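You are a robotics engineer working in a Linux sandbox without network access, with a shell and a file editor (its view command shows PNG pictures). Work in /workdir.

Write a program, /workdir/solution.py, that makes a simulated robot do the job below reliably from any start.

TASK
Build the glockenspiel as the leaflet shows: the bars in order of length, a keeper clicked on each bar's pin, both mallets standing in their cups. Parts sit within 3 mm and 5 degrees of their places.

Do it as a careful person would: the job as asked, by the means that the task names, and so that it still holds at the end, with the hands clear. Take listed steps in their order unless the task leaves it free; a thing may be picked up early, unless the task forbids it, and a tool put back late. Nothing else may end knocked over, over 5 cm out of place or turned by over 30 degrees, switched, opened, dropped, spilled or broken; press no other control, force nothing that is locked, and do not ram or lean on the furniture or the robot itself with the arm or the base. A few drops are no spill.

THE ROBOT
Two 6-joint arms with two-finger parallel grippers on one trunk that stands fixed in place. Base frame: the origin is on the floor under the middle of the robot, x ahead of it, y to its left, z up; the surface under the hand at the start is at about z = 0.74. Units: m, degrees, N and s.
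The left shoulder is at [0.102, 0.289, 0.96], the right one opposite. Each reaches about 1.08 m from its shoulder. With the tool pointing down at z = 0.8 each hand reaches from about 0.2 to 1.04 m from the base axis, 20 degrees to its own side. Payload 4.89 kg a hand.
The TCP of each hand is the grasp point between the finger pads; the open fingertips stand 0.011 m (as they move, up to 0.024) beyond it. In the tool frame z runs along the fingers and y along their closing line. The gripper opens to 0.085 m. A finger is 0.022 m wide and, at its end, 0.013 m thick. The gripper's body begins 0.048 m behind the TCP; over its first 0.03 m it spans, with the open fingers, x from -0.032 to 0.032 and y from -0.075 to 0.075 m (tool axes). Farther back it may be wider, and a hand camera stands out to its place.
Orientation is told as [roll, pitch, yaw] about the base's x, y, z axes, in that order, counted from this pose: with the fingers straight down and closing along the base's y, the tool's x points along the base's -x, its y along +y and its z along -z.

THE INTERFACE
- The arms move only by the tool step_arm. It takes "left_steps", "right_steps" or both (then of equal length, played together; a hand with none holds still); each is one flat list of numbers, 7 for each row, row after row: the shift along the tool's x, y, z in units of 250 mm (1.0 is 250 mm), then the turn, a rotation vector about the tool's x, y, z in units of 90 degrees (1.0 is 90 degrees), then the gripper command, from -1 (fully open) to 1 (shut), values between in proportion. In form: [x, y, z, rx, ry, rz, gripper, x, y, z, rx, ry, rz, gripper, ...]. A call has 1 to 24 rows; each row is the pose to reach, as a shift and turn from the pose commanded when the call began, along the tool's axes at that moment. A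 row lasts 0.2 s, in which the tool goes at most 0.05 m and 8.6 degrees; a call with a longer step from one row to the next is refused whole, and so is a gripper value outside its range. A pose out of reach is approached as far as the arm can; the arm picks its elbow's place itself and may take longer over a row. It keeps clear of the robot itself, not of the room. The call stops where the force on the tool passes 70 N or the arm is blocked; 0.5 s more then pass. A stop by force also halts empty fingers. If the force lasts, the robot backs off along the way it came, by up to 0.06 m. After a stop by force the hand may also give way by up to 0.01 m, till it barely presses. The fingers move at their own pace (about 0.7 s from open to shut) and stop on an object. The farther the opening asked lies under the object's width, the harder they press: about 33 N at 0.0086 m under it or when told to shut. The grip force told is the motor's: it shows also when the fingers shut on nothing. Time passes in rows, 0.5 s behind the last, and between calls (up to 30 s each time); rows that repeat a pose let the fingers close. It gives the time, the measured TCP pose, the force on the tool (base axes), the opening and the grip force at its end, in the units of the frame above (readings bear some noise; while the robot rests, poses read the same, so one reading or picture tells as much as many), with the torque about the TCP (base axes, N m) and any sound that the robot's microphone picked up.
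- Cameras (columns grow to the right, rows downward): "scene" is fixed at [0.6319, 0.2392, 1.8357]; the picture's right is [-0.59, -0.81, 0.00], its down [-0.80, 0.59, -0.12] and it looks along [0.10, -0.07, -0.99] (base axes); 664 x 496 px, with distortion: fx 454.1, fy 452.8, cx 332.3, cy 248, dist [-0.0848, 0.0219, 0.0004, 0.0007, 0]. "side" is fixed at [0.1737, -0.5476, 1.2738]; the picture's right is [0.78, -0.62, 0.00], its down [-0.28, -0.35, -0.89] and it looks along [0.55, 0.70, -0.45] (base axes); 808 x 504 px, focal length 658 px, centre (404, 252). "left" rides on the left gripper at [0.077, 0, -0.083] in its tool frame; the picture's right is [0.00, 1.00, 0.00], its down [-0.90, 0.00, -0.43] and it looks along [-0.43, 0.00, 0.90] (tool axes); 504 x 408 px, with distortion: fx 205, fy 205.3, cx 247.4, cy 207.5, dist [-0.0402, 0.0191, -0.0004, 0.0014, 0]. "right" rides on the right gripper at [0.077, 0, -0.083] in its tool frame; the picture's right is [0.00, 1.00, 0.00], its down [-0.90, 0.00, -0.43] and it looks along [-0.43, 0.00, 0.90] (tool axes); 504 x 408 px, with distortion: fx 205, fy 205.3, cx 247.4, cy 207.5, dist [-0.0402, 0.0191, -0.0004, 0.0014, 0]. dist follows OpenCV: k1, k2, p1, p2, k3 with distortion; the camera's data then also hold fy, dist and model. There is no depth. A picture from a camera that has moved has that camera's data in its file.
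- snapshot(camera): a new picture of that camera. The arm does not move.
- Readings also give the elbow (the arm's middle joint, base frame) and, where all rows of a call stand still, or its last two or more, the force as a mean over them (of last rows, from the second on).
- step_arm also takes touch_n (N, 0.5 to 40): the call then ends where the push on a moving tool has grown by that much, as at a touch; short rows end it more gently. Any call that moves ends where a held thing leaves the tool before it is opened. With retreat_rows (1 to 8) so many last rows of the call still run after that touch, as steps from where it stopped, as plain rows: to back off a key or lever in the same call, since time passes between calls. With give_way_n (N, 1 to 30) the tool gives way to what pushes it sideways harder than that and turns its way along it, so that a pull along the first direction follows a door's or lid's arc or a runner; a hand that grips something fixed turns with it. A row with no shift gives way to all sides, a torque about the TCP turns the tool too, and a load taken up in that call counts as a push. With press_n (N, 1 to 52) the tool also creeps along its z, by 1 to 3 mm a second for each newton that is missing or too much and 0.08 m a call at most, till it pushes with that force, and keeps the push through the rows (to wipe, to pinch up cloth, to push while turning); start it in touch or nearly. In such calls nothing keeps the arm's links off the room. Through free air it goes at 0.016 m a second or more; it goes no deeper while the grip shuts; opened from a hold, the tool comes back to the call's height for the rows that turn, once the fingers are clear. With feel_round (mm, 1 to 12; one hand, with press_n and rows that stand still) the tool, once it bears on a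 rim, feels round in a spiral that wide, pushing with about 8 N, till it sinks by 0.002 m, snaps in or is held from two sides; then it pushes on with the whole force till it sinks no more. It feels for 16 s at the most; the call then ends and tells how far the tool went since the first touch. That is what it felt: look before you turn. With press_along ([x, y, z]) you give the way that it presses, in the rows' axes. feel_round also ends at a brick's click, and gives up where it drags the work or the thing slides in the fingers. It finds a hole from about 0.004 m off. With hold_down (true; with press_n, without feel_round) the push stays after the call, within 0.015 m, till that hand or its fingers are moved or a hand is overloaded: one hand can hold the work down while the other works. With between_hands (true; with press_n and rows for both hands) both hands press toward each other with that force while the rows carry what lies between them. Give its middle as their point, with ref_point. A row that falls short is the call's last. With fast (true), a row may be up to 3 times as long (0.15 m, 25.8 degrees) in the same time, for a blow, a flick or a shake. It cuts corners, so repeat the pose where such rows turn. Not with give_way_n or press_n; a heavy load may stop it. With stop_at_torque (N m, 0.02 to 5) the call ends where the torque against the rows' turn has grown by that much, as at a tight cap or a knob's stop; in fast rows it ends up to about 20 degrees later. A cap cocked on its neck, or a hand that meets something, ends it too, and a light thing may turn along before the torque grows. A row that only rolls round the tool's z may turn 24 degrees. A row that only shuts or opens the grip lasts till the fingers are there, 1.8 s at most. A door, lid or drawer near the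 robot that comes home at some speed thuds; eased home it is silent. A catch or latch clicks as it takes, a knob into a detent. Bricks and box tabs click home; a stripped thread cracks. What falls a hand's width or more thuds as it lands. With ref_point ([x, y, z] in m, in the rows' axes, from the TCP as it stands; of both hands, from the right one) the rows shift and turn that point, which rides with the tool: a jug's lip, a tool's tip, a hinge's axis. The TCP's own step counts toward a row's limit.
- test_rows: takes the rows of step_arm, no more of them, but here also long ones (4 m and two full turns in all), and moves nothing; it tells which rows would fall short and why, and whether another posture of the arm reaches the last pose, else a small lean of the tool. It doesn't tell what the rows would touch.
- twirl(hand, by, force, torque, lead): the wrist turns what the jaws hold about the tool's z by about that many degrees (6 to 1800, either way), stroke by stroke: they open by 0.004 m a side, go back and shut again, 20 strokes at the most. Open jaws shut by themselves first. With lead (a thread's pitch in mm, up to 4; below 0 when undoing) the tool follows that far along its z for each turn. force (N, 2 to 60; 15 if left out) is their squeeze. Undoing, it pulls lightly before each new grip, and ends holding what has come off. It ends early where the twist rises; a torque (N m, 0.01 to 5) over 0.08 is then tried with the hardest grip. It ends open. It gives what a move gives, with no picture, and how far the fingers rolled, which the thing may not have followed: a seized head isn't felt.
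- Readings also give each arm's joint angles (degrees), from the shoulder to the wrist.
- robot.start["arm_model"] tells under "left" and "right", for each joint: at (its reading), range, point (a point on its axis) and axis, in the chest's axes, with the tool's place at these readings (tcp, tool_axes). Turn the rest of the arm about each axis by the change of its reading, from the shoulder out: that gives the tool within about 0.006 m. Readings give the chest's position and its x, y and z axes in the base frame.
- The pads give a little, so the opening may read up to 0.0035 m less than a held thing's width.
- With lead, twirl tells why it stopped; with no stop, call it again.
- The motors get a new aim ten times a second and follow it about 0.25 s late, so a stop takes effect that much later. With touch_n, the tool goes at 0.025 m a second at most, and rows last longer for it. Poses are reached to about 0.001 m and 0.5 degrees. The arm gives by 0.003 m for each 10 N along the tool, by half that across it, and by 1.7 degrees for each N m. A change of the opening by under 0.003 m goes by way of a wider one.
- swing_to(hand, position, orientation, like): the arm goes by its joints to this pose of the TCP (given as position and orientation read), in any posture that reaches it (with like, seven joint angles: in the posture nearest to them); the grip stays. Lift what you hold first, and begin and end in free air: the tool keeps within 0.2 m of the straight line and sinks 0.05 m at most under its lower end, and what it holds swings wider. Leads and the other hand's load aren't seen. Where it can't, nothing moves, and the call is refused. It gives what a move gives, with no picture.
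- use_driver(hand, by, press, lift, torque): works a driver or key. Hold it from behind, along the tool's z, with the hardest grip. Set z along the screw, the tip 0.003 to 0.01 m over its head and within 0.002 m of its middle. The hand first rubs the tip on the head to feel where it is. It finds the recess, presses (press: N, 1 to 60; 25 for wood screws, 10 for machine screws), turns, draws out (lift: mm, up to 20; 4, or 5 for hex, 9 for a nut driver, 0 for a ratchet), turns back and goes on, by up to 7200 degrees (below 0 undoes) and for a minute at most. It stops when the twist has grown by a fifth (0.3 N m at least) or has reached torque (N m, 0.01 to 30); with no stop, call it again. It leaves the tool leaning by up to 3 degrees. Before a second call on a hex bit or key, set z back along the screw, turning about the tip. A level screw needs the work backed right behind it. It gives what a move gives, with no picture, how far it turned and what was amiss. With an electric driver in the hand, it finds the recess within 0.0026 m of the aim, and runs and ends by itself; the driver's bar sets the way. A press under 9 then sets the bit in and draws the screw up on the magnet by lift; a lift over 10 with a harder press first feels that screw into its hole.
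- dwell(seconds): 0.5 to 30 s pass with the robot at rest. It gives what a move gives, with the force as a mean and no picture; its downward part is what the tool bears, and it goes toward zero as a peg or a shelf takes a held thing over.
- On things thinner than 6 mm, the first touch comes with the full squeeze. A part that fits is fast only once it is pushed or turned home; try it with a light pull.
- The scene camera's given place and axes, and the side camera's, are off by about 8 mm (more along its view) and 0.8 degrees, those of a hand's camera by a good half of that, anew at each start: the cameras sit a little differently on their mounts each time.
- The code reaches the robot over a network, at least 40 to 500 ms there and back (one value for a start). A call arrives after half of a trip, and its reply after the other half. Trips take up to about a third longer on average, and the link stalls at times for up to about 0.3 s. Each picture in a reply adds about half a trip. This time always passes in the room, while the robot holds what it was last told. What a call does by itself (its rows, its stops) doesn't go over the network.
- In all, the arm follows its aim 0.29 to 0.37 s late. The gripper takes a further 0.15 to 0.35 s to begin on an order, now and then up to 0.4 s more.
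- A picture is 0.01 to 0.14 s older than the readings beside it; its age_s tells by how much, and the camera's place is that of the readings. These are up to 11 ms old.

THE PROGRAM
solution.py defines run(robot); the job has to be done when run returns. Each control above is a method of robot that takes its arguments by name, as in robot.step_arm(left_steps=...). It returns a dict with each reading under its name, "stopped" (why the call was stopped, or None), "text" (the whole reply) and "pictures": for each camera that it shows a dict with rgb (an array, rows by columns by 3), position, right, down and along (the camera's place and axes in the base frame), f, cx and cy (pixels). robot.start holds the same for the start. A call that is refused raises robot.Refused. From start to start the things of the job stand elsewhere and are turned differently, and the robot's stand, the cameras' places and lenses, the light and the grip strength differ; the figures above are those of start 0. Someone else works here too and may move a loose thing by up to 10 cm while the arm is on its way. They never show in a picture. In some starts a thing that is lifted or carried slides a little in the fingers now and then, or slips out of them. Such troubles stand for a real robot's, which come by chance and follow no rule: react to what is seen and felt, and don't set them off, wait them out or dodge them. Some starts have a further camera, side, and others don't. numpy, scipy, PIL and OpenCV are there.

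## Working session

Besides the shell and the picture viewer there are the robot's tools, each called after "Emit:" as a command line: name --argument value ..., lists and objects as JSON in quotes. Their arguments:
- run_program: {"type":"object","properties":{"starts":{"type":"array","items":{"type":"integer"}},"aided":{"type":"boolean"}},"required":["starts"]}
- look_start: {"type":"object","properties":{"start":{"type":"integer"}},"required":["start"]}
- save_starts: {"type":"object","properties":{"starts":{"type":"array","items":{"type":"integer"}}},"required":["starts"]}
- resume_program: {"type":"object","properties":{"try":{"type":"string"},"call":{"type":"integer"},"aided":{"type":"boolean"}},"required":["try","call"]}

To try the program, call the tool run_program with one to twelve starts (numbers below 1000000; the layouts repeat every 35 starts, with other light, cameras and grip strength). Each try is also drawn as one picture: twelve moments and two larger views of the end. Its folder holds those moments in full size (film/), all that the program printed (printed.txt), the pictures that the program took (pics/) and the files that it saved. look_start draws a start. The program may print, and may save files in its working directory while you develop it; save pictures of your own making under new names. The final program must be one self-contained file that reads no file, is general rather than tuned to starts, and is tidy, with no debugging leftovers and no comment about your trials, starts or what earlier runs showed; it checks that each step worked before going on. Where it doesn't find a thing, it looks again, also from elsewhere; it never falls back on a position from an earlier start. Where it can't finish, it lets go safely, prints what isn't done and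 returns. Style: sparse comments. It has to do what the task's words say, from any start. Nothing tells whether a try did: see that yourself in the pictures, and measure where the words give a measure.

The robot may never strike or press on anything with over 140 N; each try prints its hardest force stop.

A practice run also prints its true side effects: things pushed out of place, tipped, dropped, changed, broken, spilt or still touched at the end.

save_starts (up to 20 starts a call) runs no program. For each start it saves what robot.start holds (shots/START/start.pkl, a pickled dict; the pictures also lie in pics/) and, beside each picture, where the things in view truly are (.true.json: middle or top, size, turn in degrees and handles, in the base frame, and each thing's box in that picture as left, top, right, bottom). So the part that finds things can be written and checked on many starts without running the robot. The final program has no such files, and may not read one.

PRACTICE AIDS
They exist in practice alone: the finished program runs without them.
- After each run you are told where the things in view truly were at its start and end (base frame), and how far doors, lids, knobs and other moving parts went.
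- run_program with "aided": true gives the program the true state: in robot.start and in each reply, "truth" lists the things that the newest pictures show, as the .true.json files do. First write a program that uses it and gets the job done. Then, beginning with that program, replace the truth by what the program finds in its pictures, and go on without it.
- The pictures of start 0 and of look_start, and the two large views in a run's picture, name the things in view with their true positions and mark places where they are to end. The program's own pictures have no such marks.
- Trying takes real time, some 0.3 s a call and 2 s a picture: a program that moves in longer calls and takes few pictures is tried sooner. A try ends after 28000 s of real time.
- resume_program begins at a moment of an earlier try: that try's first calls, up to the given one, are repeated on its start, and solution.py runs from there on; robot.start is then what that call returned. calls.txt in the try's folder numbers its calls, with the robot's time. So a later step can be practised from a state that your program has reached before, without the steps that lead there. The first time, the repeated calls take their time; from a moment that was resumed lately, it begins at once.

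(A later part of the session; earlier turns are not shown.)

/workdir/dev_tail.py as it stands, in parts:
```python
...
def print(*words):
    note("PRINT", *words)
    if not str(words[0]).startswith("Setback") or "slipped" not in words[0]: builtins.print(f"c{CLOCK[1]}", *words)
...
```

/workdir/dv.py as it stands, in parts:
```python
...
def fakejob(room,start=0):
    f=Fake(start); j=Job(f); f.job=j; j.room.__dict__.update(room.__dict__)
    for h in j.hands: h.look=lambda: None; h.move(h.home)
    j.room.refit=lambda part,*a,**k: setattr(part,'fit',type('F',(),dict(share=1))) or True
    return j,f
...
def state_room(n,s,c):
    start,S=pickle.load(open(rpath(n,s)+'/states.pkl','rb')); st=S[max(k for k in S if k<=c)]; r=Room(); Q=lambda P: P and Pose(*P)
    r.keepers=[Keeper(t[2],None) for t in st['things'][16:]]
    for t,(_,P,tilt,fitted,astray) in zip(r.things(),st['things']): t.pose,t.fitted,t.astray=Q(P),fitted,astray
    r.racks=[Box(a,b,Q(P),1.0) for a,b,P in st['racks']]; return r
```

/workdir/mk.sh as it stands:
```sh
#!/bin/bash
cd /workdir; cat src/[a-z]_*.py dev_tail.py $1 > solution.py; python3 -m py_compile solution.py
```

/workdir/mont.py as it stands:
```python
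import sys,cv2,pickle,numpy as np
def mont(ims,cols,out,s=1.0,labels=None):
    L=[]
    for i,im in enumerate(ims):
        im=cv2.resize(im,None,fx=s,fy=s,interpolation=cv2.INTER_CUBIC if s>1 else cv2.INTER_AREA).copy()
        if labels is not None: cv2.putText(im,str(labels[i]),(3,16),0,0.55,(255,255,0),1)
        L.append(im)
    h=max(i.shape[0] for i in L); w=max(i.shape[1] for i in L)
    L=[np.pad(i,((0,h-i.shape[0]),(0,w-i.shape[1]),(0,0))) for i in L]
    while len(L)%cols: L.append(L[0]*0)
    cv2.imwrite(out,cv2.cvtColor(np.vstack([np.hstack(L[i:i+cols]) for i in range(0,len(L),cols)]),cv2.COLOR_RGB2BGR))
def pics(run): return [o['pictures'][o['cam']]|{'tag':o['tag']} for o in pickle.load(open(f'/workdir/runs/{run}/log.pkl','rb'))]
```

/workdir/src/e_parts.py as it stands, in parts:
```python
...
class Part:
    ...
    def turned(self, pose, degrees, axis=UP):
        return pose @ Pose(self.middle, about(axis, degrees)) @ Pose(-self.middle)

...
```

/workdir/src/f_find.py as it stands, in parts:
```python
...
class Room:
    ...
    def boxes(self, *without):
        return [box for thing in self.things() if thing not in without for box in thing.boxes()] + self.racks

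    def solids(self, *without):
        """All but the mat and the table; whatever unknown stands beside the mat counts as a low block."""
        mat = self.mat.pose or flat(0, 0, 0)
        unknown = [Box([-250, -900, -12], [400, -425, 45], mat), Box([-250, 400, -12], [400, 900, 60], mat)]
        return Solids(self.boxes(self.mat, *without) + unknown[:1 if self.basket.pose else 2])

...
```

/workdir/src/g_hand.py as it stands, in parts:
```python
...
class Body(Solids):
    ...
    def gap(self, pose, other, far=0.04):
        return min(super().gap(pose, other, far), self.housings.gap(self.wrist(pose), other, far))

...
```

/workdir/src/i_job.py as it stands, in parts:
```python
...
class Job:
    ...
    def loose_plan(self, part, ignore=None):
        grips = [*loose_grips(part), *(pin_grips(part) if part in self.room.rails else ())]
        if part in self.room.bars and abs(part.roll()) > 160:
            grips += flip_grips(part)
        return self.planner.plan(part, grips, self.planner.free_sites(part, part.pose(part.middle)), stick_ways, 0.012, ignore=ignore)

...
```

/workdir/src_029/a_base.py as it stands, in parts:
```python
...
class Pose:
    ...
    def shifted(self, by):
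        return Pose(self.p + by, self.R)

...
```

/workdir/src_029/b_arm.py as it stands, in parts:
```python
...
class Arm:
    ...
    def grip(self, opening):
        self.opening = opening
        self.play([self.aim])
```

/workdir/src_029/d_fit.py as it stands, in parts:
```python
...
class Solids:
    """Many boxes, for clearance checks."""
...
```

```bash
cd /workdir && for s in 13 21; do grep -E "survey|odd|mallet [01]|took|pre m|PRINT|frame" runs/030_start$s/notes.txt | cut -c1-110 | sed -n '1p;8,200p' | awk '{$2="";$3=""; print}' | grep -v "^c[0-9]* *frame 0\.[5-9][0-9]* [0-9]* \[ *-\?0\.[0-4][0-9]* *-\?0\.[0-4]" ; done | cut -c1-90 | head -120
```

```text
c37   survey [] 9
c69   frame 0.9638 913 [-0.64 -0.27 -0.77]
c69   mallet 0 0.7191 0.02453 [-0.16 -0.55 1.44]
c69   mallet 1 0.7411 0.08508 [ 0.1 -0.36 1.53]
c71   pre mallet 0.7175 <[ 0. -0.4 -0.5] [0. 0. 0.1]>
c74   took 0.0213 <[-0. 0. 0.] [ 0. -0.1 0. ]>
c77   odd tipped 0 0
c83   mallet 0 0.7312 2.655 [ 4.7 -0.26 1.54]
c83   mallet 1 0.7278 0.07224 [ 0.01 -0.4 1.57]
c85   pre mallet 0.7361 <[-0. 0.4 0.1] [0. 0. 0.2]>
c88   took 0.021 <[ 0.3 0. -0.5] [0. 0.2 0. ]>
c91   odd straightened 0
c97   frame 0.9342 916 [ 0. -0.14 0.34]
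c97   mallet 0 0.7137 0.06445 [-0.12 0.08 1.62]
c97   mallet 1 0.7235 0.07797 [ 0.01 -0.13 1.65]
c99   pre mallet 0.7978 <[ 0. -0. -0.9] [0. 0. 0.]>
c102   took 0.0213 <[ 0.2 0. -0.3] [0. 0.1 0. ]>
c105   odd tipped 1 90
c111   mallet 0 0.6716 0.09852 [-0.03 0.21 1.51]
c111   mallet 1 0.691 3.073 [-0.01 5.23 1.18]
c113   pre mallet 0.7651 <[ 0. 0. -0.3] [-0. -0. 0.5]>
c116   took 0.0211 <[ 0.6 0. -0.2] [0. 0.1 0. ]>
c119   odd straightened 1
c125   mallet 0 0.704 0.1608 [ 0.16 -0.08 1.17]
c125   mallet 1 0.7222 0.1663 [ 0.23 -0.43 1.12]
c127   pre mallet 0.7726 <[ 0. 0.2 -0.7] [ 0. 0. -0.2]>
c130   took 0.0214 <[ 0.7 0. -0.7] [ 0. -0.1 0. ]>
c133   odd tipped 0 -90
c139   mallet 0 0.7299 2.699 [-0.08 -4.8 1.65]
c139   mallet 1 0.7029 0.1434 [ 0.02 -0.35 1.39]
c141   pre mallet 0.6898 <[-0. 0.3 0.1] [-0. 0. 0.3]>
c144   took 0.0213 <[0.2 0. 0.3] [0. 0.2 0. ]>
c147   odd straightened 0
c153   mallet 0 0.7219 0.02727 [-0.12 -0.18 1.49]
c153   mallet 1 0.7405 0.1092 [ 0.14 -0.38 1.41]
c155   pre mallet 0.8179 <[ 0. -0.4 -0.9] [ 0. 0. -0.2]>
c158   took 0.0212 <[0.1 0. 0.1] [0. 0.1 0. ]>
c161   odd tipped 1 180
c167   mallet 0 0.7061 0.08457 [ 0. -0.09 1.37]
c167   mallet 1 0.7234 3.255 [-5.11 -0.02 1.36]
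c169   pre mallet 0.7977 <[-0. -0.1 -0.1] [ 0.1 -0. -1. ]>
c172   took 0.021 <[-0.4 0. -0.8] [0. 0.1 0. ]>
c175   odd straightened 1
c181   mallet 0 0.693 0.08484 [-0.22 -0.04 1.56]
c181   mallet 1 0.7328 0.02873 [-0.26 -0.09 1.42]
c183   pre mallet 0.7539 <[ 0. 0. -0.4] [0. 0. 0.]>
c186   took 0.0211 <[ 0.3 0. -1. ] [0. 0. 0.]>
c189   odd tipped 0 120
c195   mallet 0 0.7417 2.9 [-2.53 4. 1.67]
c195   mallet 1 0.7235 0.06793 [-0.19 -0.19 1.19]
c197   pre mallet 0.7769 <[0. 0.3 0.6] [ 0. 0. -0.2]>
c200   took 0.0212 <[-0.4 0. 0.4] [0. 0. 0.]>
c203   odd straightened 0
c209   mallet 0 0.7499 0.08977 [ 0.34 -0.58 1.63]
c209   mallet 1 0.7379 0.0623 [-0.44 -0.03 1.75]
c211   pre mallet 0.7923 <[ 0. 0. -0.6] [0. 0. 0.2]>
c214   took 0.021 <[-0.2 0. -0.6] [ 0. -0.1 0. ]>
c217   odd tipped 1 -45
c223   mallet 0 0.7106 0.1433 [ 0.56 -0.73 1.32]
c223   mallet 1 0.7302 2.742 [ 2.73 -3.93 1.58]
c225   pre mallet 0.7741 <[-0. 0.2 -0.2] [0. 0. 0.3]>
c228   took 0.0213 <[-0.7 0. -0.8] [0. 0.1 0. ]>
c231   odd straightened 1
c237   frame 0.936 917 [ 0. -0. 0.11]
c237   mallet 0 0.7052 0.1747 [ 0.51 -0.71 1.36]
c237   mallet 1 0.7172 0.09677 [0.05 0.44 1.33]
c238   PRINT Not done: mount the red rail; mount the green rail; lay the red bar; lay the 
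c38   survey [[basket 1.35] [leaflet 1.32] [green rail 1.34]] 8
c71   frame 0.9063 905 [-1.13 -0.42 -0.69]
c71   mallet 0 0.733 0.2044 [ 0.57 -0.09 1.82]
c71   mallet 1 0.7174 3.389 [ 5.75 -0.29 1.62]
c73   pre mallet 0.8974 <[ 0. 0.5 -1.8] [0. 0. 0.]>
c76   took 0.0211 <[ 0.6 0. -0.3] [ 0. -0. 0.]>
c79   odd tipped 0 0
c85   mallet 0 0.7343 0.1094 [-0.03 -0.37 1.93]
c85   mallet 1 0.7097 3.405 [ 5.64 -0.16 1.85]
c87   pre mallet 0.7378 <[ 0. -0.2 -0.1] [0. 0. 0.6]>
c90   took 0.021 <[ 0. 0. -0.] [0. 0.2 0. ]>
c93   odd straightened 1
c99   mallet 0 0.714 0.1097 [ 0.11 -0.47 1.74]
c99   mallet 1 0.7018 0.08867 [-0.22 -0.01 1.4 ]
c101   pre mallet 0.8017 <[ 0. 0. -0.7] [-0. 0. -0.1]>
c104   took 0.021 <[-0.6 0. -0.1] [ 0. -0.4 0. ]>
c107   odd tipped 1 90
c113   frame 0.8982 912 [-0. -0.03 -0.03]
c113   mallet 0 0.6632 0.1633 [ 0.08 -0.3 1.64]
c113   mallet 1 0.7318 3.004 [-0.17 4.91 1.32]
c115   pre mallet 0.8135 <[ 0. 0.2 -0.3] [-0. -0.1 1.3]>
c118   took 0.0214 <[-0.1 0. 0.1] [ 0. -0.1 0. ]>
c121   odd straightened 1
c127   mallet 0 0.6981 0.3224 [ 0.3 -0.75 1.32]
c127   mallet 1 0.7026 0.1973 [-0.18 -0.11 1.13]
c129   pre mallet 0.751 <[ 0. -0.2 -1.3] [ 0. 0. -0.]>
c132   took 0.0213 <[-0.3 0. 0.7] [ 0. -0.1 0. ]>
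c135   odd tipped 0 -90
c141   frame 0.9031 915 [0.09 0. 0.2 ]
c141   mallet 0 0.7336 2.8 [ 0.04 -5.25 2.06]
c141   mallet 1 0.7365 0.07199 [-0.36 0.21 1.73]
c143   pre mallet 0.7792 <[ 0. -0. 0.1] [-0. 0. 0.9]>
c146   took 0.0216 <[ 0.3 0. -0.2] [0. 0.1 0. ]>
c149   odd straightened 0
c155   frame 0.895 911 [-0.13 -0. -0.12]
c155   mallet 0 0.7093 0.2823 [ 0.62 -0.34 1.81]
c155   mallet 1 0.7358 0.09954 [-0.17 -0.1 1.58]
c157   pre mallet 0.7949 <[ 0. 0.3 -1.1] [0. 0. 0.]>
c160   took 0.0214 <[0.3 0. 0.3] [ 0. -0. 0.]>
c163   odd tipped 1 180
c169   frame 0.8976 914 [0.19 0. 0.03]
c169   mallet 0 0.7121 0.2223 [ 0.59 -0.38 1.82]
c169   mallet 1 0.7223 3.18 [-5.34 -0.19 2.07]
c171   pre mallet 0.7442 <[ 0. -0.4 0. ] [ 0.1 -0. -2.3]>
c174   took 0.021 <[-0.3 0. 0. ] [ 0. -0.2 0. ]>
c177   odd straightened 1
c183   mallet 0 0.7332 0.187 [ 0.72 -0.46 1.71]
c183   mallet 1 0.7008 0.2417 [ 0.22 -0.2 1.88]
c185   pre mallet 0.7851 <[ 0. -0.1 -2. ] [-0. 0. -0.1]>
c188   took 0.0213 <[-0.1 0. -0.3] [ 0. -0. 0.]>
c191   odd tipped 0 120
c197   mallet 0 0.7469 2.85 [-1.35 4.4 1.87]
c197   mallet 1 0.7221 0.2232 [ 0.41 -0.08 1.3 ]
```

```bash
cd /workdir && for d in runs/029_start* runs/030_start*; do awk '/plan mallet/{f=1} /state inspect/{f=0} /odd tipped/{exit} f' $d/notes.txt | grep -E "held|lowered| frame" | head -7 | awk '{$1="";$2="";$3=""; print}' | tr -s ' ' | cut -c1-170; echo; done 2>&1 | head -90
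```

```text
 held False [[0.8346 0.5458 34 [-0.51 0.27 0.02] [-0.01 -0.02 0.03]] [0.8857 0.5305 32 [-0.98 0.25 -1.5 ] [-0.01 0.93 0. ]]]
 frame 0.7498 517 [0.27 0.18 0.4 ]
 lowered 0.001176 [ 0.7 -0.3 2.7]
 held False [[0.8056 0.6265 33 [-0.06 -0.02 0.04] [-0. -0.01 0.05]] [0.7938 0.6247 32 [-0.61 -0. -0.77] [-0.01 0.35 0.04]]]
 frame 0.7167 442 [-0.45 0.75 -0.37]
 lowered 0.007672 [-0.4 0.1 -0.1]
 lowered again 0.001372 [-0.2 -0.3 2.5]

 held False [[0.7838 0.6851 34 [-0.05 0.03 0.02] [-0. -0. 0.02]] [0.8611 0.6505 33 [-0.64 0.01 -1.19] [-0.01 1.19 0.05]]]
 frame 0.8612 536 [0.15 0.32 0.23]
 lowered 0.001531 [1.1 0.3 0.9]
 held False [[0.8378 0.7336 34 [0.45 0.19 0.07] [-0. 0. -0.03]] [0.8333 0.6859 33 [-0.61 0.2 -1.44] [-0.01 1.61 -0.02]]]
 frame 0.86 607 [-0.25 -0.11 0.04]
 lowered 0.001052 [0.1 0. 1.2]

 held False [[0.8802 0.7671 31 [-0.11 0.15 0.01] [-0.01 -0. 0.08]] [0.8438 0.6248 29 [-0.82 0.11 -3.45] [-0.02 2.27 0.07]]]
 frame 0.8331 570 [ 0.43 -0.5 0.41]
 lowered 0.0008768 [0.7 0.3 1.7]
 held True [[0.6764 0.5683 31 [0.27 0.26 0.01] [-0.01 0.01 0.08]] [0.8611 0.7307 33 [ 3.5 0.26 -0.18] [-0.02 2.24 0.08]]]
 frame 0.8601 465 [-0.21 0.57 -0.07]
 held False [[0.8333 0.7091 33 [ 0.5 -0.17 0.02] [ 0.01 0.01 -0.08]] [0.8611 0.7147 33 [ 0.23 -0.17 -0.36] [ 0.02 0.78 -0.08]]]
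 frame 0.8654 485 [ 0.06 -0.01 0.05]

 held False [[0.8378 0.6052 34 [0.11 0.39 0.01] [-0.02 0. 0.13]] [0.8378 0.5491 34 [-0.36 0.36 -1.32] [-0.03 1.26 0.08]]]
 frame 0.861 531 [0.4 0.7 0.52]
 lowered 0.001216 [-1.7 -0.2 1.9]
 held False [[0.9167 0.739 33 [0.23 0.29 0.06] [-0.01 -0.01 0.03]] [0.7714 0.6197 32 [-0.04 0.24 -1.92] [-0.01 1.28 -0. ]]]
 frame 0.8406 578 [ 0.13 -0.21 0.08]
 lowered 0.001057 [0.5 0.3 2.1]

 held False [[0.5152 0.5037 30 [-0.51 0.3 -0.01] [-0.01 -0.01 0.15]] [0.5758 0.5451 30 [-0.91 0.23 -1.56] [-0.03 0.6 0.13]]]
 frame 0.6444 436 [0.13 0.66 0.49]
 lowered 0.001406 [ 0.9 -0.6 2.5]
 held False [[0.5868 0.4868 31 [0.34 0.17 0.01] [-0.01 0.01 0.04]] [0.4545 0.446 30 [ 0.32 0.1 -2.07] [-0.01 0.8 0.01]]]
 frame 0.7494 579 [-0.11 -1.2 0.43]
 lowered 0.0002147 [1.5 0. 2.6]

 held False [[0.75 0.5681 33 [-0.47 0.09 0.02] [-0. -0.02 -0.01]] [0.8333 0.6233 33 [-1.36 0.13 -0.64] [-0.01 0.22 0. ]]]
 frame 0.7917 496 [0.25 0.29 0.04]
 lowered 0.001011 [ 0.3 -0.1 1.1]
 held False [[0.8205 0.6594 36 [-0.96 -0.01 -0.03] [ 0.01 -0.02 -0.23]] [0.7465 0.5462 33 [-1.94 -0.07 -1.68] [ 0.02 0.79 -0.13]]]
 frame 0.8194 573 [-0.25 -0.57 0.21]
 lowered 0.0005648 [2.1 0.8 1.9]

 held False [[0.8503 0.5949 33 [-0.25 0.12 0.01] [-0. -0.01 0.01]] [0.8485 0.5546 30 [-0.38 0.06 -1.72] [-0.01 0.69 0.04]]]
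 frame 0.8189 507 [0.1 0.01 0.66]
 lowered 0.001499 [ 0.1 -0.6 2.8]
 held False [[0.7838 0.6065 34 [ 0.03 -0.04 0.03] [ 0.01 -0. -0.09]] [0.7941 0.5766 31 [-0.78 -0.06 -1.33] [ 0.01 1.25 -0.03]]]
 frame 0.8178 609 [-0.53 -0.19 0.05]
 lowered 0.02459 [-0.4 -0.1 0.3]
 lowered again 0.0009941 [3.4 2.9 1.2]

 held False [[0.8333 0.5627 33 [0.4 0.34 0.02] [-0.01 0.01 0.05]] [0.8571 0.5431 32 [ 0.15 0.24 -1.75] [-0.01 1.34 0.01]]]
 frame 0.8165 191 [0.34 0.47 0.41]
 lowered 0.00188 [-0.3 -1.3 2.8]
 held False [[0.8611 0.6491 33 [0.51 0.33 0.04] [-0.01 0.01 0.07]] [0.8571 0.6789 32 [0.48 0.35 0.23] [-0.03 -0.02 0.07]]]
 frame 0.8502 214 [ 0.75 0.21 -0.03]
 lowered 0.001862 [ 0.4 -0.4 0.6]

 held False [[0.8378 0.5122 34 [0.35 0.08 0.05] [-0. 0. -0.01]] [0.6389 0.5053 33 [-0.01 -0.11 -1.65] [ 0.01 1.46 -0.05]]]
 frame 0.7829 541 [-0.41 -0.31 0.13]
 lowered 0.001402 [0.4 0.2 3.8]
 held False [[0.8108 0.5688 34 [ 0.1 -0.01 0.04] [ 0. -0. -0.01]] [0.8378 0.5696 34 [-0.46 0.01 -0. ] [ 0. 0.76 -0.02]]]
 frame 0.7937 484 [ 0.14 0.61 -0.25]
 lowered 0.001613 [ 0.7 -0.8 1.9]

 held False [[0.8012 0.6747 34 [ 0.01 -0.16 0.01] [ 0.01 -0. -0.1 ]] [0.8889 0.6376 33 [-0.72 -0.1 -1.49] [ 0.02 1.71 -0.11]]]
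 frame 0.8597 553 [-0.71 0.18 0.41]
 lowered 0.001726 [0.1 0. 3.3]
 held False [[0.7568 0.6512 34 [ 0.14 -0.2 0.03] [ 0.01 -0. -0.17]] [0.794 0.625 33 [-0.42 -0.19 -0.75] [ 0.04 1.06 -0.17]]]
 frame 0.8518 609 [-0.18 0.04 -0.23]
 lowered 0.001635 [0. 0.4 0.3]

 held False [[0.8378 0.6054 34 [-0. 0.16 0.03] [-0.01 -0. 0.12]] [0.6389 0.5655 33 [-0.54 0.06 -1.32] [-0.02 1.23 0.07]]]
 frame 0.7936 510 [ 0.41 -0.16 0.31]
 lowered 0.001254 [2. 0.3 2.3]
 held False [[0.8611 0.7355 33 [-0.32 0.08 0.03] [-0. -0.01 0.03]] [0.8485 0.6363 30 [-1.09 -0.01 -2.15] [-0. 1.8 0.03]]]
 frame 0.854 599 [ 0.44 -0.09 -0. ]
 lowered 0.001245 [2.4 1.7 2.2]

 held False [[0.9094 0.7324 33 [-0.05 -0.04 0.02] [-0. -0.01 0.06]] [0.8509 0.6318 32 [-0.23 -0.05 -1.07] [-0.02 0.66 0.11]]]
 frame 0.853 544 [ 0.03 -0.56 0.23]
 lowered 0.001293 [0.5 0.2 2.6]
 held False [[0.8611 0.6359 33 [0.08 0.34 0.01] [-0.01 0. 0.06]] [0.8889 0.6561 33 [-0.42 0.38 -0.19] [-0.03 0.91 0.05]]]
 frame 0.8481 488 [ 0.29 0.83 -0.15]
 lowered 0.0262 [-0.8 0.2 -0.3]
 lowered again 0.001699 [ 2.1 -0.4 4. ]

 held False [[0.8871 0.7701 34 [-0.16 0.08 0.01] [-0. -0.01 -0.01]] [0.9167 0.5598 33 [-0.79 0.06 -2.23] [ 0. 1.79 -0.04]]]
 frame 0.7649 175 [0.43 0.27 0.79]
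```

```bash
cd /workdir && ./mk.sh && cat > t23.py <<'E'
exec(open('dv.py').read())
r=state_room(29,28,58); j,f=fakejob(r,28); room=j.room; red,green=room.rails
print(red.pose,green.pose)
for dx,dy,turn in ((0,0,0),(0,-0.042,0),(0.002,-0.042,0),(-0.087,-0.042,0),(-0.02,0,12),(0.04,-0.042,0)):
    keep=red.pose; red.pose=red.turned(keep.shifted([dx,dy,0]),turn); t=time.time()
    p=j.loose_plan(red)
    print(dx,dy,turn,round(Solids(red.boxes()).gap(Pose(),room.solids(red))*1e3,1),p and (p.hand.name,round(j.planner.cost,1),p.grip.tool,p.way[0],p.grip.width),round(time.time()-t,1))
    red.pose=keep
E
python3 t23.py
```

```text
<[813.1 268.4 752. ] [89.9  0.   0. ]> <[832.  225.2 752. ] [90.1  0.   0. ]>
0 0 0 2.7 ('left', np.float64(40.4), <[-16.5   0.   39. ] [-90.   0.   0.]>, <[775.1 209.3 791. ] [0. 0. 0.]>, 0.004) 1.2
0 -0.042 0 2.7 ('left', np.float64(39.9), <[-16.5   0.   39. ] [-90.   0.   0.]>, <[775.1 209.3 791. ] [0. 0. 0.]>, 0.004) 0.9
0.002 -0.042 0 0.7 ('left', np.float64(44.0), <[16.5  0.  39. ] [-90.   0.   0.]>, <[775.1 242.4 791. ] [0. 0. 0.]>, 0.004) 1.2
-0.087 -0.042 0 0.8 ('right', np.float64(27.6), <[-99.    0.   26.4] [0. 0. 0.]>, <[775.1 126.8 778.4] [90.  0.  0.]>, 0.016) 0.9
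-0.02 0 12 -9.2 ('left', np.float64(10.3), <[ 0.   0.  26.4] [180.   0.   0.]>, <[775.1 225.8 778.4] [-90.   0.   0.]>, 0.016) 0.3
0.04 -0.042 0 -4.1 ('left', np.float64(37.1), <[16.5  0.  39. ] [-90.   0.   0.]>, <[775.1 242.4 791. ] [0. 0. 0.]>, 0.004) 0.8
```

Emit:
run_program --starts '[28,48,46,21,23,30,31,33,14,15,18]' --aided true

```text
start 28: the program ran to its end; ended at 735 s after 378 calls; force stops 0; side effects: none; picture: runs/031_start28/film.png
truly, at the start (base frame, m): glockenspiel frame middle [0.641, 0.243, 0.772], turned -95.0 degrees; red felt rail middle [0.78, 0.225, 0.767], turned -90.0 degrees; green felt rail middle [0.833, 0.225, 0.762], turned -90.0 degrees; red note bar middle [0.66, -0.129, 0.764], turned -90.0 degrees; orange note bar middle [0.66, -0.015, 0.764], turned -90.0 degrees; yellow note bar middle [0.66, -0.186, 0.764], turned -90.0 degrees; green note bar middle [0.66, -0.072, 0.764], turned -90.0 degrees; teal note bar middle [0.838, -0.072, 0.764], turned -90.0 degrees; blue note bar middle [0.838, -0.186, 0.764], turned -90.0 degrees; purple note bar middle [0.838, -0.015, 0.764], turned -90.0 degrees; white note bar middle [0.838, -0.129, 0.764], turned -90.0 degrees; mallet middle [0.741, -0.247, 0.767], turned -90.0 degrees; mallet middle [0.741, -0.297, 0.767], turned -90.0 degrees; bar keeper middle [0.863, 0.366, 0.758], turned 160.0 degrees; bar keeper middle [1.006, 0.32, 0.746], turned -15.0 degrees; bar keeper middle [0.837, 0.41, 0.758], turned 3.0 degrees
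truly, at the end (base frame, m): glockenspiel frame middle [0.64, 0.243, 0.772], turned -95.0 degrees; red felt rail middle [0.681, 0.259, 0.797], turned -98.0 degrees; green felt rail middle [0.602, 0.265, 0.792], turned -92.0 degrees; red note bar middle [0.652, 0.377, 0.799], turned -95.0 degrees; orange note bar middle [0.647, 0.344, 0.799], turned -95.0 degrees; yellow note bar middle [0.646, 0.312, 0.799], turned -95.0 degrees; green note bar middle [0.643, 0.279, 0.799], turned -95.0 degrees; teal note bar middle [0.64, 0.245, 0.799], turned -95.0 degrees; blue note bar middle [0.637, 0.213, 0.799], turned -95.0 degrees; purple note bar middle [0.634, 0.18, 0.799], turned -95.0 degrees; white note bar middle [0.631, 0.146, 0.799], turned -95.0 degrees; mallet middle [0.657, 0.079, 0.862], turned -70.0 degrees; mallet middle [0.597, 0.084, 0.862], turned -44.0 degrees; bar keeper middle [0.684, 0.275, 0.81], turned -113.0 degrees; bar keeper middle [0.674, 0.21, 0.81], turned 104.0 degrees; bar keeper middle [0.679, 0.242, 0.81], turned 153.0 degrees
c211 Setback: the keeper is not where it was.
c378 The glockenspiel is built.

start 48: the program ran to its end; ended at 922 s after 451 calls; force stops 0; side effects: none; picture: runs/031_start48/film.png
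truly, at the start (base frame, m): glockenspiel frame middle [0.655, 0.271, 0.772], turned -90.0 degrees; red felt rail middle [0.78, 0.275, 0.767], turned -90.0 degrees; green felt rail middle [0.833, 0.275, 0.762], turned -90.0 degrees; red note bar middle [0.66, -0.079, 0.764], turned -90.0 degrees; orange note bar middle [0.66, 0.035, 0.764], turned -90.0 degrees; yellow note bar middle [0.66, -0.136, 0.764], turned -90.0 degrees; green note bar middle [0.66, -0.022, 0.764], turned -90.0 degrees; teal note bar middle [0.838, -0.022, 0.764], turned -90.0 degrees; blue note bar middle [0.838, -0.136, 0.764], turned -90.0 degrees; purple note bar middle [0.838, 0.035, 0.764], turned -90.0 degrees; white note bar middle [0.838, -0.079, 0.764], turned -90.0 degrees; mallet middle [0.741, -0.197, 0.767], turned -90.0 degrees; mallet middle [0.741, -0.247, 0.767], turned -90.0 degrees; bar keeper middle [0.891, 0.354, 0.758], turned 88.0 degrees; bar keeper middle [1.002, 0.336, 0.746], turned -173.0 degrees; bar keeper middle [0.952, 0.413, 0.746], turned -169.0 degrees
truly, at the end (base frame, m): glockenspiel frame middle [0.652, 0.269, 0.772], turned -90.0 degrees; red felt rail middle [0.691, 0.288, 0.797], turned -93.0 degrees; green felt rail middle [0.613, 0.288, 0.792], turned -86.0 degrees; red note bar middle [0.651, 0.405, 0.799], turned -90.0 degrees; orange note bar middle [0.652, 0.372, 0.799], turned -90.0 degrees; yellow note bar middle [0.652, 0.337, 0.799], turned -90.0 degrees; green note bar middle [0.652, 0.305, 0.799], turned -90.0 degrees; teal note bar middle [0.652, 0.272, 0.799], turned -90.0 degrees; blue note bar middle [0.652, 0.239, 0.799], turned -90.0 degrees; purple note bar middle [0.652, 0.205, 0.799], turned -90.0 degrees; white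 note bar middle [0.653, 0.173, 0.799], turned -90.0 degrees; mallet middle [0.683, 0.108, 0.862], turned -65.0 degrees; mallet middle [0.623, 0.107, 0.862], turned -64.0 degrees; bar keeper middle [0.696, 0.371, 0.81], turned 177.0 degrees; bar keeper middle [0.694, 0.338, 0.81], turned -69.0 degrees; bar keeper middle [0.691, 0.272, 0.81], turned -79.0 degrees
c451 The glockenspiel is built.

start 46: the program ran to its end; ended at 750 s after 406 calls; force stops 0; side effects: none; picture: runs/031_start46/film.png
truly, at the start (base frame, m): glockenspiel frame middle [0.655, 0.271, 0.772], turned -90.0 degrees; red felt rail middle [0.78, 0.275, 0.767], turned -90.0 degrees; green felt rail middle [0.833, 0.275, 0.762], turned -90.0 degrees; red note bar middle [0.66, -0.079, 0.764], turned -90.0 degrees; orange note bar middle [0.66, 0.035, 0.764], turned -90.0 degrees; yellow note bar middle [0.66, -0.136, 0.764], turned -90.0 degrees; green note bar middle [0.66, -0.022, 0.764], turned -90.0 degrees; teal note bar middle [0.838, -0.022, 0.764], turned -90.0 degrees; blue note bar middle [0.838, -0.136, 0.764], turned -90.0 degrees; purple note bar middle [0.838, 0.035, 0.764], turned -90.0 degrees; white note bar middle [0.838, -0.079, 0.764], turned -90.0 degrees; mallet middle [0.741, -0.197, 0.767], turned -90.0 degrees; mallet middle [0.741, -0.247, 0.767], turned -90.0 degrees; bar keeper middle [0.986, 0.366, 0.746], turned -34.0 degrees; bar keeper middle [0.903, 0.152, 0.758], turned 168.0 degrees; bar keeper middle [0.932, -0.021, 0.746], turned 65.0 degrees
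truly, at the end (base frame, m): glockenspiel frame middle [0.655, 0.271, 0.772], turned -90.0 degrees; red felt rail middle [0.696, 0.289, 0.797], turned -94.0 degrees; green felt rail middle [0.615, 0.289, 0.792], turned -87.0 degrees; red note bar middle [0.656, 0.406, 0.799], turned -91.0 degrees; orange note bar middle [0.655, 0.371, 0.799], turned -90.0 degrees; yellow note bar middle [0.655, 0.338, 0.799], turned -90.0 degrees; green note bar middle [0.655, 0.305, 0.799], turned -90.0 degrees; teal note bar middle [0.656, 0.272, 0.799], turned -90.0 degrees; blue note bar middle [0.655, 0.239, 0.799], turned -91.0 degrees; purple note bar middle [0.655, 0.206, 0.799], turned -91.0 degrees; white note bar middle [0.655, 0.173, 0.799], turned -90.0 degrees; mallet middle [0.685, 0.108, 0.862], turned -66.0 degrees; mallet middle [0.625, 0.108, 0.862], turned -66.0 degrees; bar keeper middle [0.691, 0.206, 0.81], turned 56.0 degrees; bar keeper middle [0.697, 0.305, 0.81], turned -101.0 degrees; bar keeper middle [0.693, 0.239, 0.81], turned 170.0 degrees
c406 The glockenspiel is built.

start 21: the program ran to its end; ended at 838 s after 407 calls; force stops 0; side effects: none; picture: runs/031_start21/film.png
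truly, at the start (base frame, m): glockenspiel frame middle [0.655, 0.371, 0.772], turned -90.0 degrees; red felt rail middle [0.78, 0.375, 0.767], turned -90.0 degrees; green felt rail middle [0.852, 0.338, 0.762], turned -89.0 degrees; red note bar middle [0.66, 0.021, 0.764], turned -90.0 degrees; orange note bar middle [0.66, 0.135, 0.764], turned -90.0 degrees; yellow note bar middle [0.66, -0.036, 0.764], turned -90.0 degrees; green note bar middle [0.66, 0.078, 0.764], turned -90.0 degrees; teal note bar middle [0.838, 0.078, 0.764], turned -90.0 degrees; blue note bar middle [0.838, -0.036, 0.764], turned -90.0 degrees; purple note bar middle [0.838, 0.135, 0.764], turned -90.0 degrees; white note bar middle [0.838, 0.021, 0.764], turned -90.0 degrees; mallet middle [0.741, -0.097, 0.767], turned -90.0 degrees; mallet middle [0.741, -0.147, 0.767], turned -90.0 degrees; bar keeper middle [0.987, 0.492, 0.746], turned -125.0 degrees; bar keeper middle [0.927, 0.565, 0.746], turned -155.0 degrees; bar keeper middle [0.912, 0.185, 0.758], turned -48.0 degrees
truly, at the end (base frame, m): glockenspiel frame middle [0.655, 0.371, 0.772], turned -90.0 degrees; red felt rail middle [0.695, 0.389, 0.797], turned -93.0 degrees; green felt rail middle [0.615, 0.39, 0.792], turned -87.0 degrees; red note bar middle [0.655, 0.505, 0.799], turned -92.0 degrees; orange note bar middle [0.656, 0.471, 0.799], turned -90.0 degrees; yellow note bar middle [0.655, 0.439, 0.799], turned -90.0 degrees; green note bar middle [0.654, 0.406, 0.799], turned -90.0 degrees; teal note bar middle [0.655, 0.374, 0.799], turned -90.0 degrees; blue note bar middle [0.654, 0.34, 0.799], turned -90.0 degrees; purple note bar middle [0.654, 0.307, 0.799], turned -90.0 degrees; white note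 bar middle [0.654, 0.274, 0.799], turned -90.0 degrees; mallet middle [0.685, 0.209, 0.862], turned -66.0 degrees; mallet middle [0.624, 0.209, 0.862], turned -65.0 degrees; bar keeper middle [0.692, 0.34, 0.81], turned -35.0 degrees; bar keeper middle [0.688, 0.274, 0.81], turned -65.0 degrees; bar keeper middle [0.701, 0.505, 0.81], turned 41.0 degrees
c407 The glockenspiel is built.

start 23: the program ran to its end; ended at 909 s after 421 calls; force stops 0; side effects: none; picture: runs/031_start23/film.png
truly, at the start (base frame, m): glockenspiel frame middle [0.655, 0.271, 0.772], turned -90.0 degrees; red felt rail middle [0.78, 0.275, 0.767], turned -90.0 degrees; green felt rail middle [0.833, 0.275, 0.762], turned -90.0 degrees; red note bar middle [0.66, -0.079, 0.764], turned -90.0 degrees; orange note bar middle [0.66, 0.035, 0.764], turned -90.0 degrees; yellow note bar middle [0.66, -0.136, 0.764], turned -90.0 degrees; green note bar middle [0.66, -0.022, 0.764], turned -90.0 degrees; teal note bar middle [0.838, -0.022, 0.764], turned -90.0 degrees; blue note bar middle [0.838, -0.136, 0.764], turned -90.0 degrees; purple note bar middle [0.838, 0.035, 0.764], turned -90.0 degrees; white note bar middle [0.838, -0.079, 0.764], turned -90.0 degrees; mallet middle [0.741, -0.197, 0.767], turned -90.0 degrees; mallet middle [0.741, -0.247, 0.767], turned -90.0 degrees; bar keeper middle [0.826, 0.467, 0.758], turned 168.0 degrees; bar keeper middle [0.744, 0.389, 0.758], turned 118.0 degrees; bar keeper middle [0.929, 0.157, 0.746], turned 3.0 degrees
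truly, at the end (base frame, m): glockenspiel frame middle [0.655, 0.271, 0.772], turned -90.0 degrees; red felt rail middle [0.695, 0.289, 0.797], turned -94.0 degrees; green felt rail middle [0.615, 0.29, 0.792], turned -87.0 degrees; red note bar middle [0.655, 0.405, 0.799], turned -90.0 degrees; orange note bar middle [0.655, 0.372, 0.799], turned -90.0 degrees; yellow note bar middle [0.656, 0.339, 0.799], turned -90.0 degrees; green note bar middle [0.655, 0.307, 0.799], turned -91.0 degrees; teal note bar middle [0.655, 0.273, 0.799], turned -90.0 degrees; blue note bar middle [0.655, 0.24, 0.799], turned -90.0 degrees; purple note bar middle [0.655, 0.207, 0.799], turned -91.0 degrees; white note bar middle [0.654, 0.174, 0.799], turned -90.0 degrees; mallet middle [0.685, 0.109, 0.862], turned -64.0 degrees; mallet middle [0.625, 0.109, 0.862], turned -65.0 degrees; bar keeper middle [0.692, 0.24, 0.81], turned -175.0 degrees; bar keeper middle [0.694, 0.273, 0.81], turned -152.0 degrees; bar keeper middle [0.698, 0.339, 0.81], turned 93.0 degrees
c421 The glockenspiel is built.

start 30: the program ran to its end; ended at 712 s after 388 calls; force stops 0; side effects: none; picture: runs/031_start30/film.png
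truly, at the start (base frame, m): glockenspiel frame middle [0.655, 0.321, 0.772], turned -90.0 degrees; red felt rail middle [0.78, 0.325, 0.767], turned -90.0 degrees; green felt rail middle [0.833, 0.325, 0.762], turned -90.0 degrees; red note bar middle [0.66, -0.029, 0.764], turned -90.0 degrees; orange note bar middle [0.66, 0.085, 0.764], turned -90.0 degrees; yellow note bar middle [0.66, -0.086, 0.764], turned -90.0 degrees; green note bar middle [0.66, 0.028, 0.764], turned -90.0 degrees; teal note bar middle [0.838, 0.028, 0.764], turned -90.0 degrees; blue note bar middle [0.838, -0.086, 0.764], turned -90.0 degrees; purple note bar middle [0.838, 0.085, 0.764], turned -90.0 degrees; white note bar middle [0.838, -0.029, 0.764], turned -90.0 degrees; mallet middle [0.741, -0.147, 0.767], turned -90.0 degrees; mallet middle [0.741, -0.197, 0.767], turned -90.0 degrees; bar keeper middle [0.86, 0.516, 0.758], turned 20.0 degrees; bar keeper middle [0.927, 0.513, 0.746], turned -144.0 degrees; bar keeper middle [0.937, 0.119, 0.746], turned -100.0 degrees
truly, at the end (base frame, m): glockenspiel frame middle [0.655, 0.321, 0.772], turned -90.0 degrees; red felt rail middle [0.695, 0.339, 0.797], turned -93.0 degrees; green felt rail middle [0.615, 0.34, 0.792], turned -87.0 degrees; red note bar middle [0.655, 0.455, 0.799], turned -91.0 degrees; orange note bar middle [0.656, 0.422, 0.799], turned -90.0 degrees; yellow note bar middle [0.655, 0.389, 0.799], turned -90.0 degrees; green note bar middle [0.655, 0.356, 0.799], turned -90.0 degrees; teal note bar middle [0.655, 0.322, 0.799], turned -90.0 degrees; blue note bar middle [0.655, 0.29, 0.799], turned -90.0 degrees; purple note bar middle [0.654, 0.257, 0.799], turned -90.0 degrees; white note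 bar middle [0.654, 0.224, 0.799], turned -90.0 degrees; mallet middle [0.626, 0.159, 0.862], turned -40.0 degrees; mallet middle [0.685, 0.159, 0.862], turned -65.0 degrees; bar keeper middle [0.69, 0.257, 0.81], turned 34.0 degrees; bar keeper middle [0.688, 0.224, 0.81], turned -62.0 degrees; bar keeper middle [0.7, 0.422, 0.81], turned -11.0 degrees
c40 Setback: the red rail is not where it was.
c388 The glockenspiel is built.

start 31: the program ran to its end; ended at 791 s after 422 calls; force stops 0; side effects: none; picture: runs/031_start31/film.png
truly, at the start (base frame, m): glockenspiel frame middle [0.655, 0.371, 0.772], turned -90.0 degrees; red felt rail middle [0.78, 0.375, 0.767], turned -90.0 degrees; green felt rail middle [0.833, 0.375, 0.762], turned -90.0 degrees; red note bar middle [0.66, 0.021, 0.764], turned -90.0 degrees; orange note bar middle [0.66, 0.135, 0.764], turned -90.0 degrees; yellow note bar middle [0.66, -0.036, 0.764], turned -90.0 degrees; green note bar middle [0.66, 0.078, 0.764], turned -90.0 degrees; teal note bar middle [0.838, 0.078, 0.764], turned -90.0 degrees; blue note bar middle [0.838, -0.036, 0.764], turned -90.0 degrees; purple note bar middle [0.838, 0.135, 0.764], turned -90.0 degrees; white note bar middle [0.838, 0.021, 0.764], turned -90.0 degrees; mallet middle [0.741, -0.097, 0.767], turned -90.0 degrees; mallet middle [0.741, -0.147, 0.767], turned -90.0 degrees; bar keeper middle [0.927, 0.544, 0.746], turned 54.0 degrees; bar keeper middle [0.938, 0.24, 0.746], turned -84.0 degrees; bar keeper middle [0.751, 0.361, 0.758], turned 4.0 degrees
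truly, at the end (base frame, m): glockenspiel frame middle [0.655, 0.37, 0.772], turned -90.0 degrees; red felt rail middle [0.696, 0.389, 0.797], turned -93.0 degrees; green felt rail middle [0.615, 0.389, 0.792], turned -87.0 degrees; red note bar middle [0.656, 0.505, 0.799], turned -91.0 degrees; orange note bar middle [0.655, 0.471, 0.799], turned -90.0 degrees; yellow note bar middle [0.655, 0.439, 0.799], turned -91.0 degrees; green note bar middle [0.655, 0.405, 0.799], turned -91.0 degrees; teal note bar middle [0.656, 0.373, 0.799], turned -91.0 degrees; blue note bar middle [0.655, 0.339, 0.799], turned -90.0 degrees; purple note bar middle [0.655, 0.307, 0.799], turned -91.0 degrees; white note bar middle [0.655, 0.274, 0.799], turned -91.0 degrees; mallet middle [0.685, 0.208, 0.862], turned -66.0 degrees; mallet middle [0.625, 0.208, 0.862], turned -40.0 degrees; bar keeper middle [0.689, 0.273, 0.81], turned 148.0 degrees; bar keeper middle [0.703, 0.504, 0.81], turned 6.0 degrees; bar keeper middle [0.701, 0.471, 0.81], turned 96.0 degrees
c422 The glockenspiel is built.

start 33: the program ran to its end; ended at 2379 s after 1051 calls; force stops 0; side effects: none; picture: runs/031_start33/film.png
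truly, at the start (base frame, m): glockenspiel frame middle [0.705, 0.321, 0.772], turned -90.0 degrees; red felt rail middle [0.83, 0.325, 0.767], turned -90.0 degrees; green felt rail middle [0.883, 0.325, 0.762], turned -90.0 degrees; red note bar middle [0.71, -0.029, 0.764], turned -90.0 degrees; orange note bar middle [0.71, 0.085, 0.764], turned -90.0 degrees; yellow note bar middle [0.71, -0.086, 0.764], turned -90.0 degrees; green note bar middle [0.71, 0.028, 0.764], turned -90.0 degrees; teal note bar middle [0.888, 0.028, 0.764], turned -90.0 degrees; blue note bar middle [0.888, -0.086, 0.764], turned -90.0 degrees; purple note bar middle [0.888, 0.085, 0.764], turned -90.0 degrees; white note bar middle [0.888, -0.029, 0.764], turned -90.0 degrees; mallet middle [0.791, -0.147, 0.767], turned -90.0 degrees; mallet middle [0.791, -0.197, 0.767], turned -90.0 degrees; bar keeper middle [0.85, 0.513, 0.758], turned 61.0 degrees; bar keeper middle [0.987, 0.31, 0.746], turned -179.0 degrees; bar keeper middle [1.003, 0.5, 0.746], turned 12.0 degrees
truly, at the end (base frame, m): glockenspiel frame middle [0.705, 0.321, 0.772], turned -90.0 degrees; red felt rail middle [0.746, 0.339, 0.797], turned -94.0 degrees; green felt rail middle [0.665, 0.34, 0.792], turned -87.0 degrees; red note bar middle [0.705, 0.455, 0.799], turned -90.0 degrees; orange note bar middle [0.705, 0.422, 0.799], turned -91.0 degrees; yellow note bar middle [0.706, 0.388, 0.799], turned -90.0 degrees; green note bar middle [0.706, 0.357, 0.799], turned -91.0 degrees; teal note bar middle [0.707, 0.323, 0.799], turned -90.0 degrees; blue note bar middle [0.705, 0.29, 0.799], turned -91.0 degrees; purple note bar middle [0.705, 0.257, 0.799], turned -90.0 degrees; white note bar middle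 [0.705, 0.224, 0.799], turned -90.0 degrees; mallet middle [0.675, 0.159, 0.862], turned -43.0 degrees; mallet middle [0.735, 0.159, 0.862], turned -40.0 degrees; bar keeper middle [0.747, 0.356, 0.81], turned 75.0 degrees; bar keeper middle [0.749, 0.389, 0.81], turned -89.0 degrees; bar keeper middle [0.742, 0.29, 0.81], turned 42.0 degrees
c213 Setback: the fingers missed the keeper.
c252 Setback: no hand gets at a keeper.
c429 Setback: no hand gets at a keeper.
c452 Setback: no hand gets at a keeper.
c540 Setback: no hand gets at a keeper.
c597 Setback: no hand gets at a keeper.
c677 Setback: no hand gets at a keeper.
c737 Setback: no hand gets at a keeper.
c819 Setback: no hand gets at a keeper.
c878 Setback: no hand gets at a keeper.
c969 Setback: no loose keeper is to be seen.
c978 Setback: no hand gets at a keeper.
c989 Setback: no hand gets at a keeper.
c1012 Setback: no hand gets at a keeper.
c1051 Not done: click a keeper on the white bar.

start 14: the program ran to its end; ended at 811 s after 379 calls; force stops 0; side effects: none; picture: runs/031_start14/film.png
truly, at the start (base frame, m): glockenspiel frame middle [0.655, 0.271, 0.772], turned -90.0 degrees; red felt rail middle [0.78, 0.275, 0.767], turned -90.0 degrees; green felt rail middle [0.833, 0.275, 0.762], turned -90.0 degrees; red note bar middle [0.66, -0.079, 0.764], turned -90.0 degrees; orange note bar middle [0.66, 0.035, 0.764], turned -90.0 degrees; yellow note bar middle [0.66, -0.136, 0.764], turned -90.0 degrees; green note bar middle [0.66, -0.022, 0.764], turned -90.0 degrees; teal note bar middle [0.838, -0.022, 0.764], turned -90.0 degrees; blue note bar middle [0.838, -0.136, 0.764], turned -90.0 degrees; purple note bar middle [0.838, 0.035, 0.764], turned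 -90.0 degrees; white note bar middle [0.838, -0.079, 0.764], turned -90.0 degrees; mallet middle [0.741, -0.197, 0.767], turned -90.0 degrees; mallet middle [0.741, -0.247, 0.767], turned -90.0 degrees; bar keeper middle [0.751, 0.217, 0.758], turned 139.0 degrees; bar keeper middle [0.935, 0.19, 0.746], turned -105.0 degrees; bar keeper middle [0.899, 0.28, 0.758], turned -5.0 degrees
truly, at the end (base frame, m): glockenspiel frame middle [0.655, 0.271, 0.772], turned -90.0 degrees; red felt rail middle [0.694, 0.289, 0.797], turned -94.0 degrees; green felt rail middle [0.615, 0.29, 0.792], turned -87.0 degrees; red note bar middle [0.656, 0.405, 0.799], turned -90.0 degrees; orange note bar middle [0.654, 0.372, 0.799], turned -90.0 degrees; yellow note bar middle [0.655, 0.339, 0.799], turned -91.0 degrees; green note bar middle [0.655, 0.307, 0.799], turned -90.0 degrees; teal note bar middle [0.654, 0.272, 0.799], turned -90.0 degrees; blue note bar middle [0.655, 0.241, 0.799], turned -90.0 degrees; purple note bar middle [0.654, 0.207, 0.799], turned -91.0 degrees; white note bar middle [0.655, 0.174, 0.799], turned -90.0 degrees; mallet middle [0.685, 0.109, 0.862], turned -65.0 degrees; mallet middle [0.624, 0.109, 0.862], turned -66.0 degrees; bar keeper middle [0.702, 0.405, 0.81], turned -126.0 degrees; bar keeper middle [0.696, 0.306, 0.81], turned -15.0 degrees; bar keeper middle [0.693, 0.273, 0.81], turned 78.0 degrees
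c379 The glockenspiel is built.

start 15: the program ran to its end; ended at 754 s after 394 calls; force stops 0; side effects: none; picture: runs/031_start15/film.png
truly, at the start (base frame, m): glockenspiel frame middle [0.655, 0.321, 0.772], turned -90.0 degrees; red felt rail middle [0.78, 0.325, 0.767], turned -90.0 degrees; green felt rail middle [0.833, 0.325, 0.762], turned -90.0 degrees; red note bar middle [0.66, -0.029, 0.764], turned -90.0 degrees; orange note bar middle [0.66, 0.085, 0.764], turned -90.0 degrees; yellow note bar middle [0.66, -0.086, 0.764], turned -90.0 degrees; green note bar middle [0.66, 0.028, 0.764], turned -90.0 degrees; teal note bar middle [0.838, 0.028, 0.764], turned -90.0 degrees; blue note bar middle [0.838, -0.086, 0.764], turned -90.0 degrees; purple note bar middle [0.838, 0.085, 0.764], turned -90.0 degrees; white note bar middle [0.838, -0.029, 0.764], turned -90.0 degrees; mallet middle [0.741, -0.147, 0.767], turned -90.0 degrees; mallet middle [0.741, -0.197, 0.767], turned -90.0 degrees; bar keeper middle [0.926, 0.503, 0.746], turned -138.0 degrees; bar keeper middle [0.966, 0.486, 0.746], turned 11.0 degrees; bar keeper middle [0.941, 0.208, 0.746], turned -153.0 degrees
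truly, at the end (base frame, m): glockenspiel frame middle [0.655, 0.321, 0.772], turned -90.0 degrees; red felt rail middle [0.696, 0.339, 0.797], turned -94.0 degrees; green felt rail middle [0.616, 0.34, 0.792], turned -87.0 degrees; red note bar middle [0.656, 0.455, 0.799], turned -90.0 degrees; orange note bar middle [0.656, 0.422, 0.799], turned -91.0 degrees; yellow note bar middle [0.656, 0.389, 0.799], turned -91.0 degrees; green note bar middle [0.656, 0.356, 0.799], turned -91.0 degrees; teal note bar middle [0.655, 0.323, 0.799], turned -91.0 degrees; blue note bar middle [0.655, 0.291, 0.799], turned -91.0 degrees; purple note bar middle [0.655, 0.257, 0.799], turned -91.0 degrees; white note bar middle [0.655, 0.225, 0.799], turned -91.0 degrees; mallet middle [0.625, 0.159, 0.862], turned -65.0 degrees; mallet middle [0.685, 0.159, 0.862], turned -66.0 degrees; bar keeper middle [0.691, 0.256, 0.81], turned -50.0 degrees; bar keeper middle [0.689, 0.223, 0.81], turned 161.0 degrees; bar keeper middle [0.701, 0.421, 0.81], turned -63.0 degrees
c394 The glockenspiel is built.

start 18: the program ran to its end; ended at 1045 s after 464 calls; force stops 0; side effects: none; picture: runs/031_start18/film.png
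truly, at the start (base frame, m): glockenspiel frame middle [0.642, 0.248, 0.772], turned -90.0 degrees; red felt rail middle [0.78, 0.225, 0.767], turned -90.0 degrees; green felt rail middle [0.833, 0.225, 0.762], turned -90.0 degrees; red note bar middle [0.66, -0.129, 0.764], turned -90.0 degrees; orange note bar middle [0.66, -0.015, 0.764], turned -90.0 degrees; yellow note bar middle [0.66, -0.186, 0.764], turned -90.0 degrees; green note bar middle [0.66, -0.072, 0.764], turned -90.0 degrees; teal note bar middle [0.838, -0.072, 0.764], turned -90.0 degrees; blue note bar middle [0.838, -0.186, 0.764], turned -90.0 degrees; purple note bar middle [0.838, -0.015, 0.764], turned -90.0 degrees; white note bar middle [0.838, -0.129, 0.764], turned -90.0 degrees; mallet middle [0.741, -0.247, 0.767], turned -90.0 degrees; mallet middle [0.741, -0.297, 0.767], turned -90.0 degrees; bar keeper middle [0.959, 0.355, 0.746], turned -89.0 degrees; bar keeper middle [0.929, 0.347, 0.746], turned -90.0 degrees; bar keeper middle [0.731, 0.132, 0.758], turned 170.0 degrees
truly, at the end (base frame, m): glockenspiel frame middle [0.642, 0.248, 0.772], turned -90.0 degrees; red felt rail middle [0.682, 0.267, 0.797], turned -93.0 degrees; green felt rail middle [0.603, 0.266, 0.792], turned -86.0 degrees; red note bar middle [0.642, 0.381, 0.799], turned -90.0 degrees; orange note bar middle [0.642, 0.348, 0.799], turned -89.0 degrees; yellow note bar middle [0.642, 0.315, 0.799], turned -89.0 degrees; green note bar middle [0.641, 0.283, 0.799], turned -89.0 degrees; teal note bar middle [0.642, 0.25, 0.799], turned -89.0 degrees; blue note bar middle [0.643, 0.217, 0.799], turned -89.0 degrees; purple note bar middle [0.642, 0.184, 0.799], turned -89.0 degrees; white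 note bar middle [0.644, 0.151, 0.799], turned -89.0 degrees; mallet middle [0.674, 0.085, 0.862], turned -64.0 degrees; mallet middle [0.613, 0.086, 0.862], turned -66.0 degrees; bar keeper middle [0.678, 0.184, 0.81], turned 0.0 degrees; bar keeper middle [0.679, 0.217, 0.81], turned -123.0 degrees; bar keeper middle [0.686, 0.349, 0.81], turned -100.0 degrees
c376 Setback: the fingers met something at the keeper.
c464 The glockenspiel is built.
```

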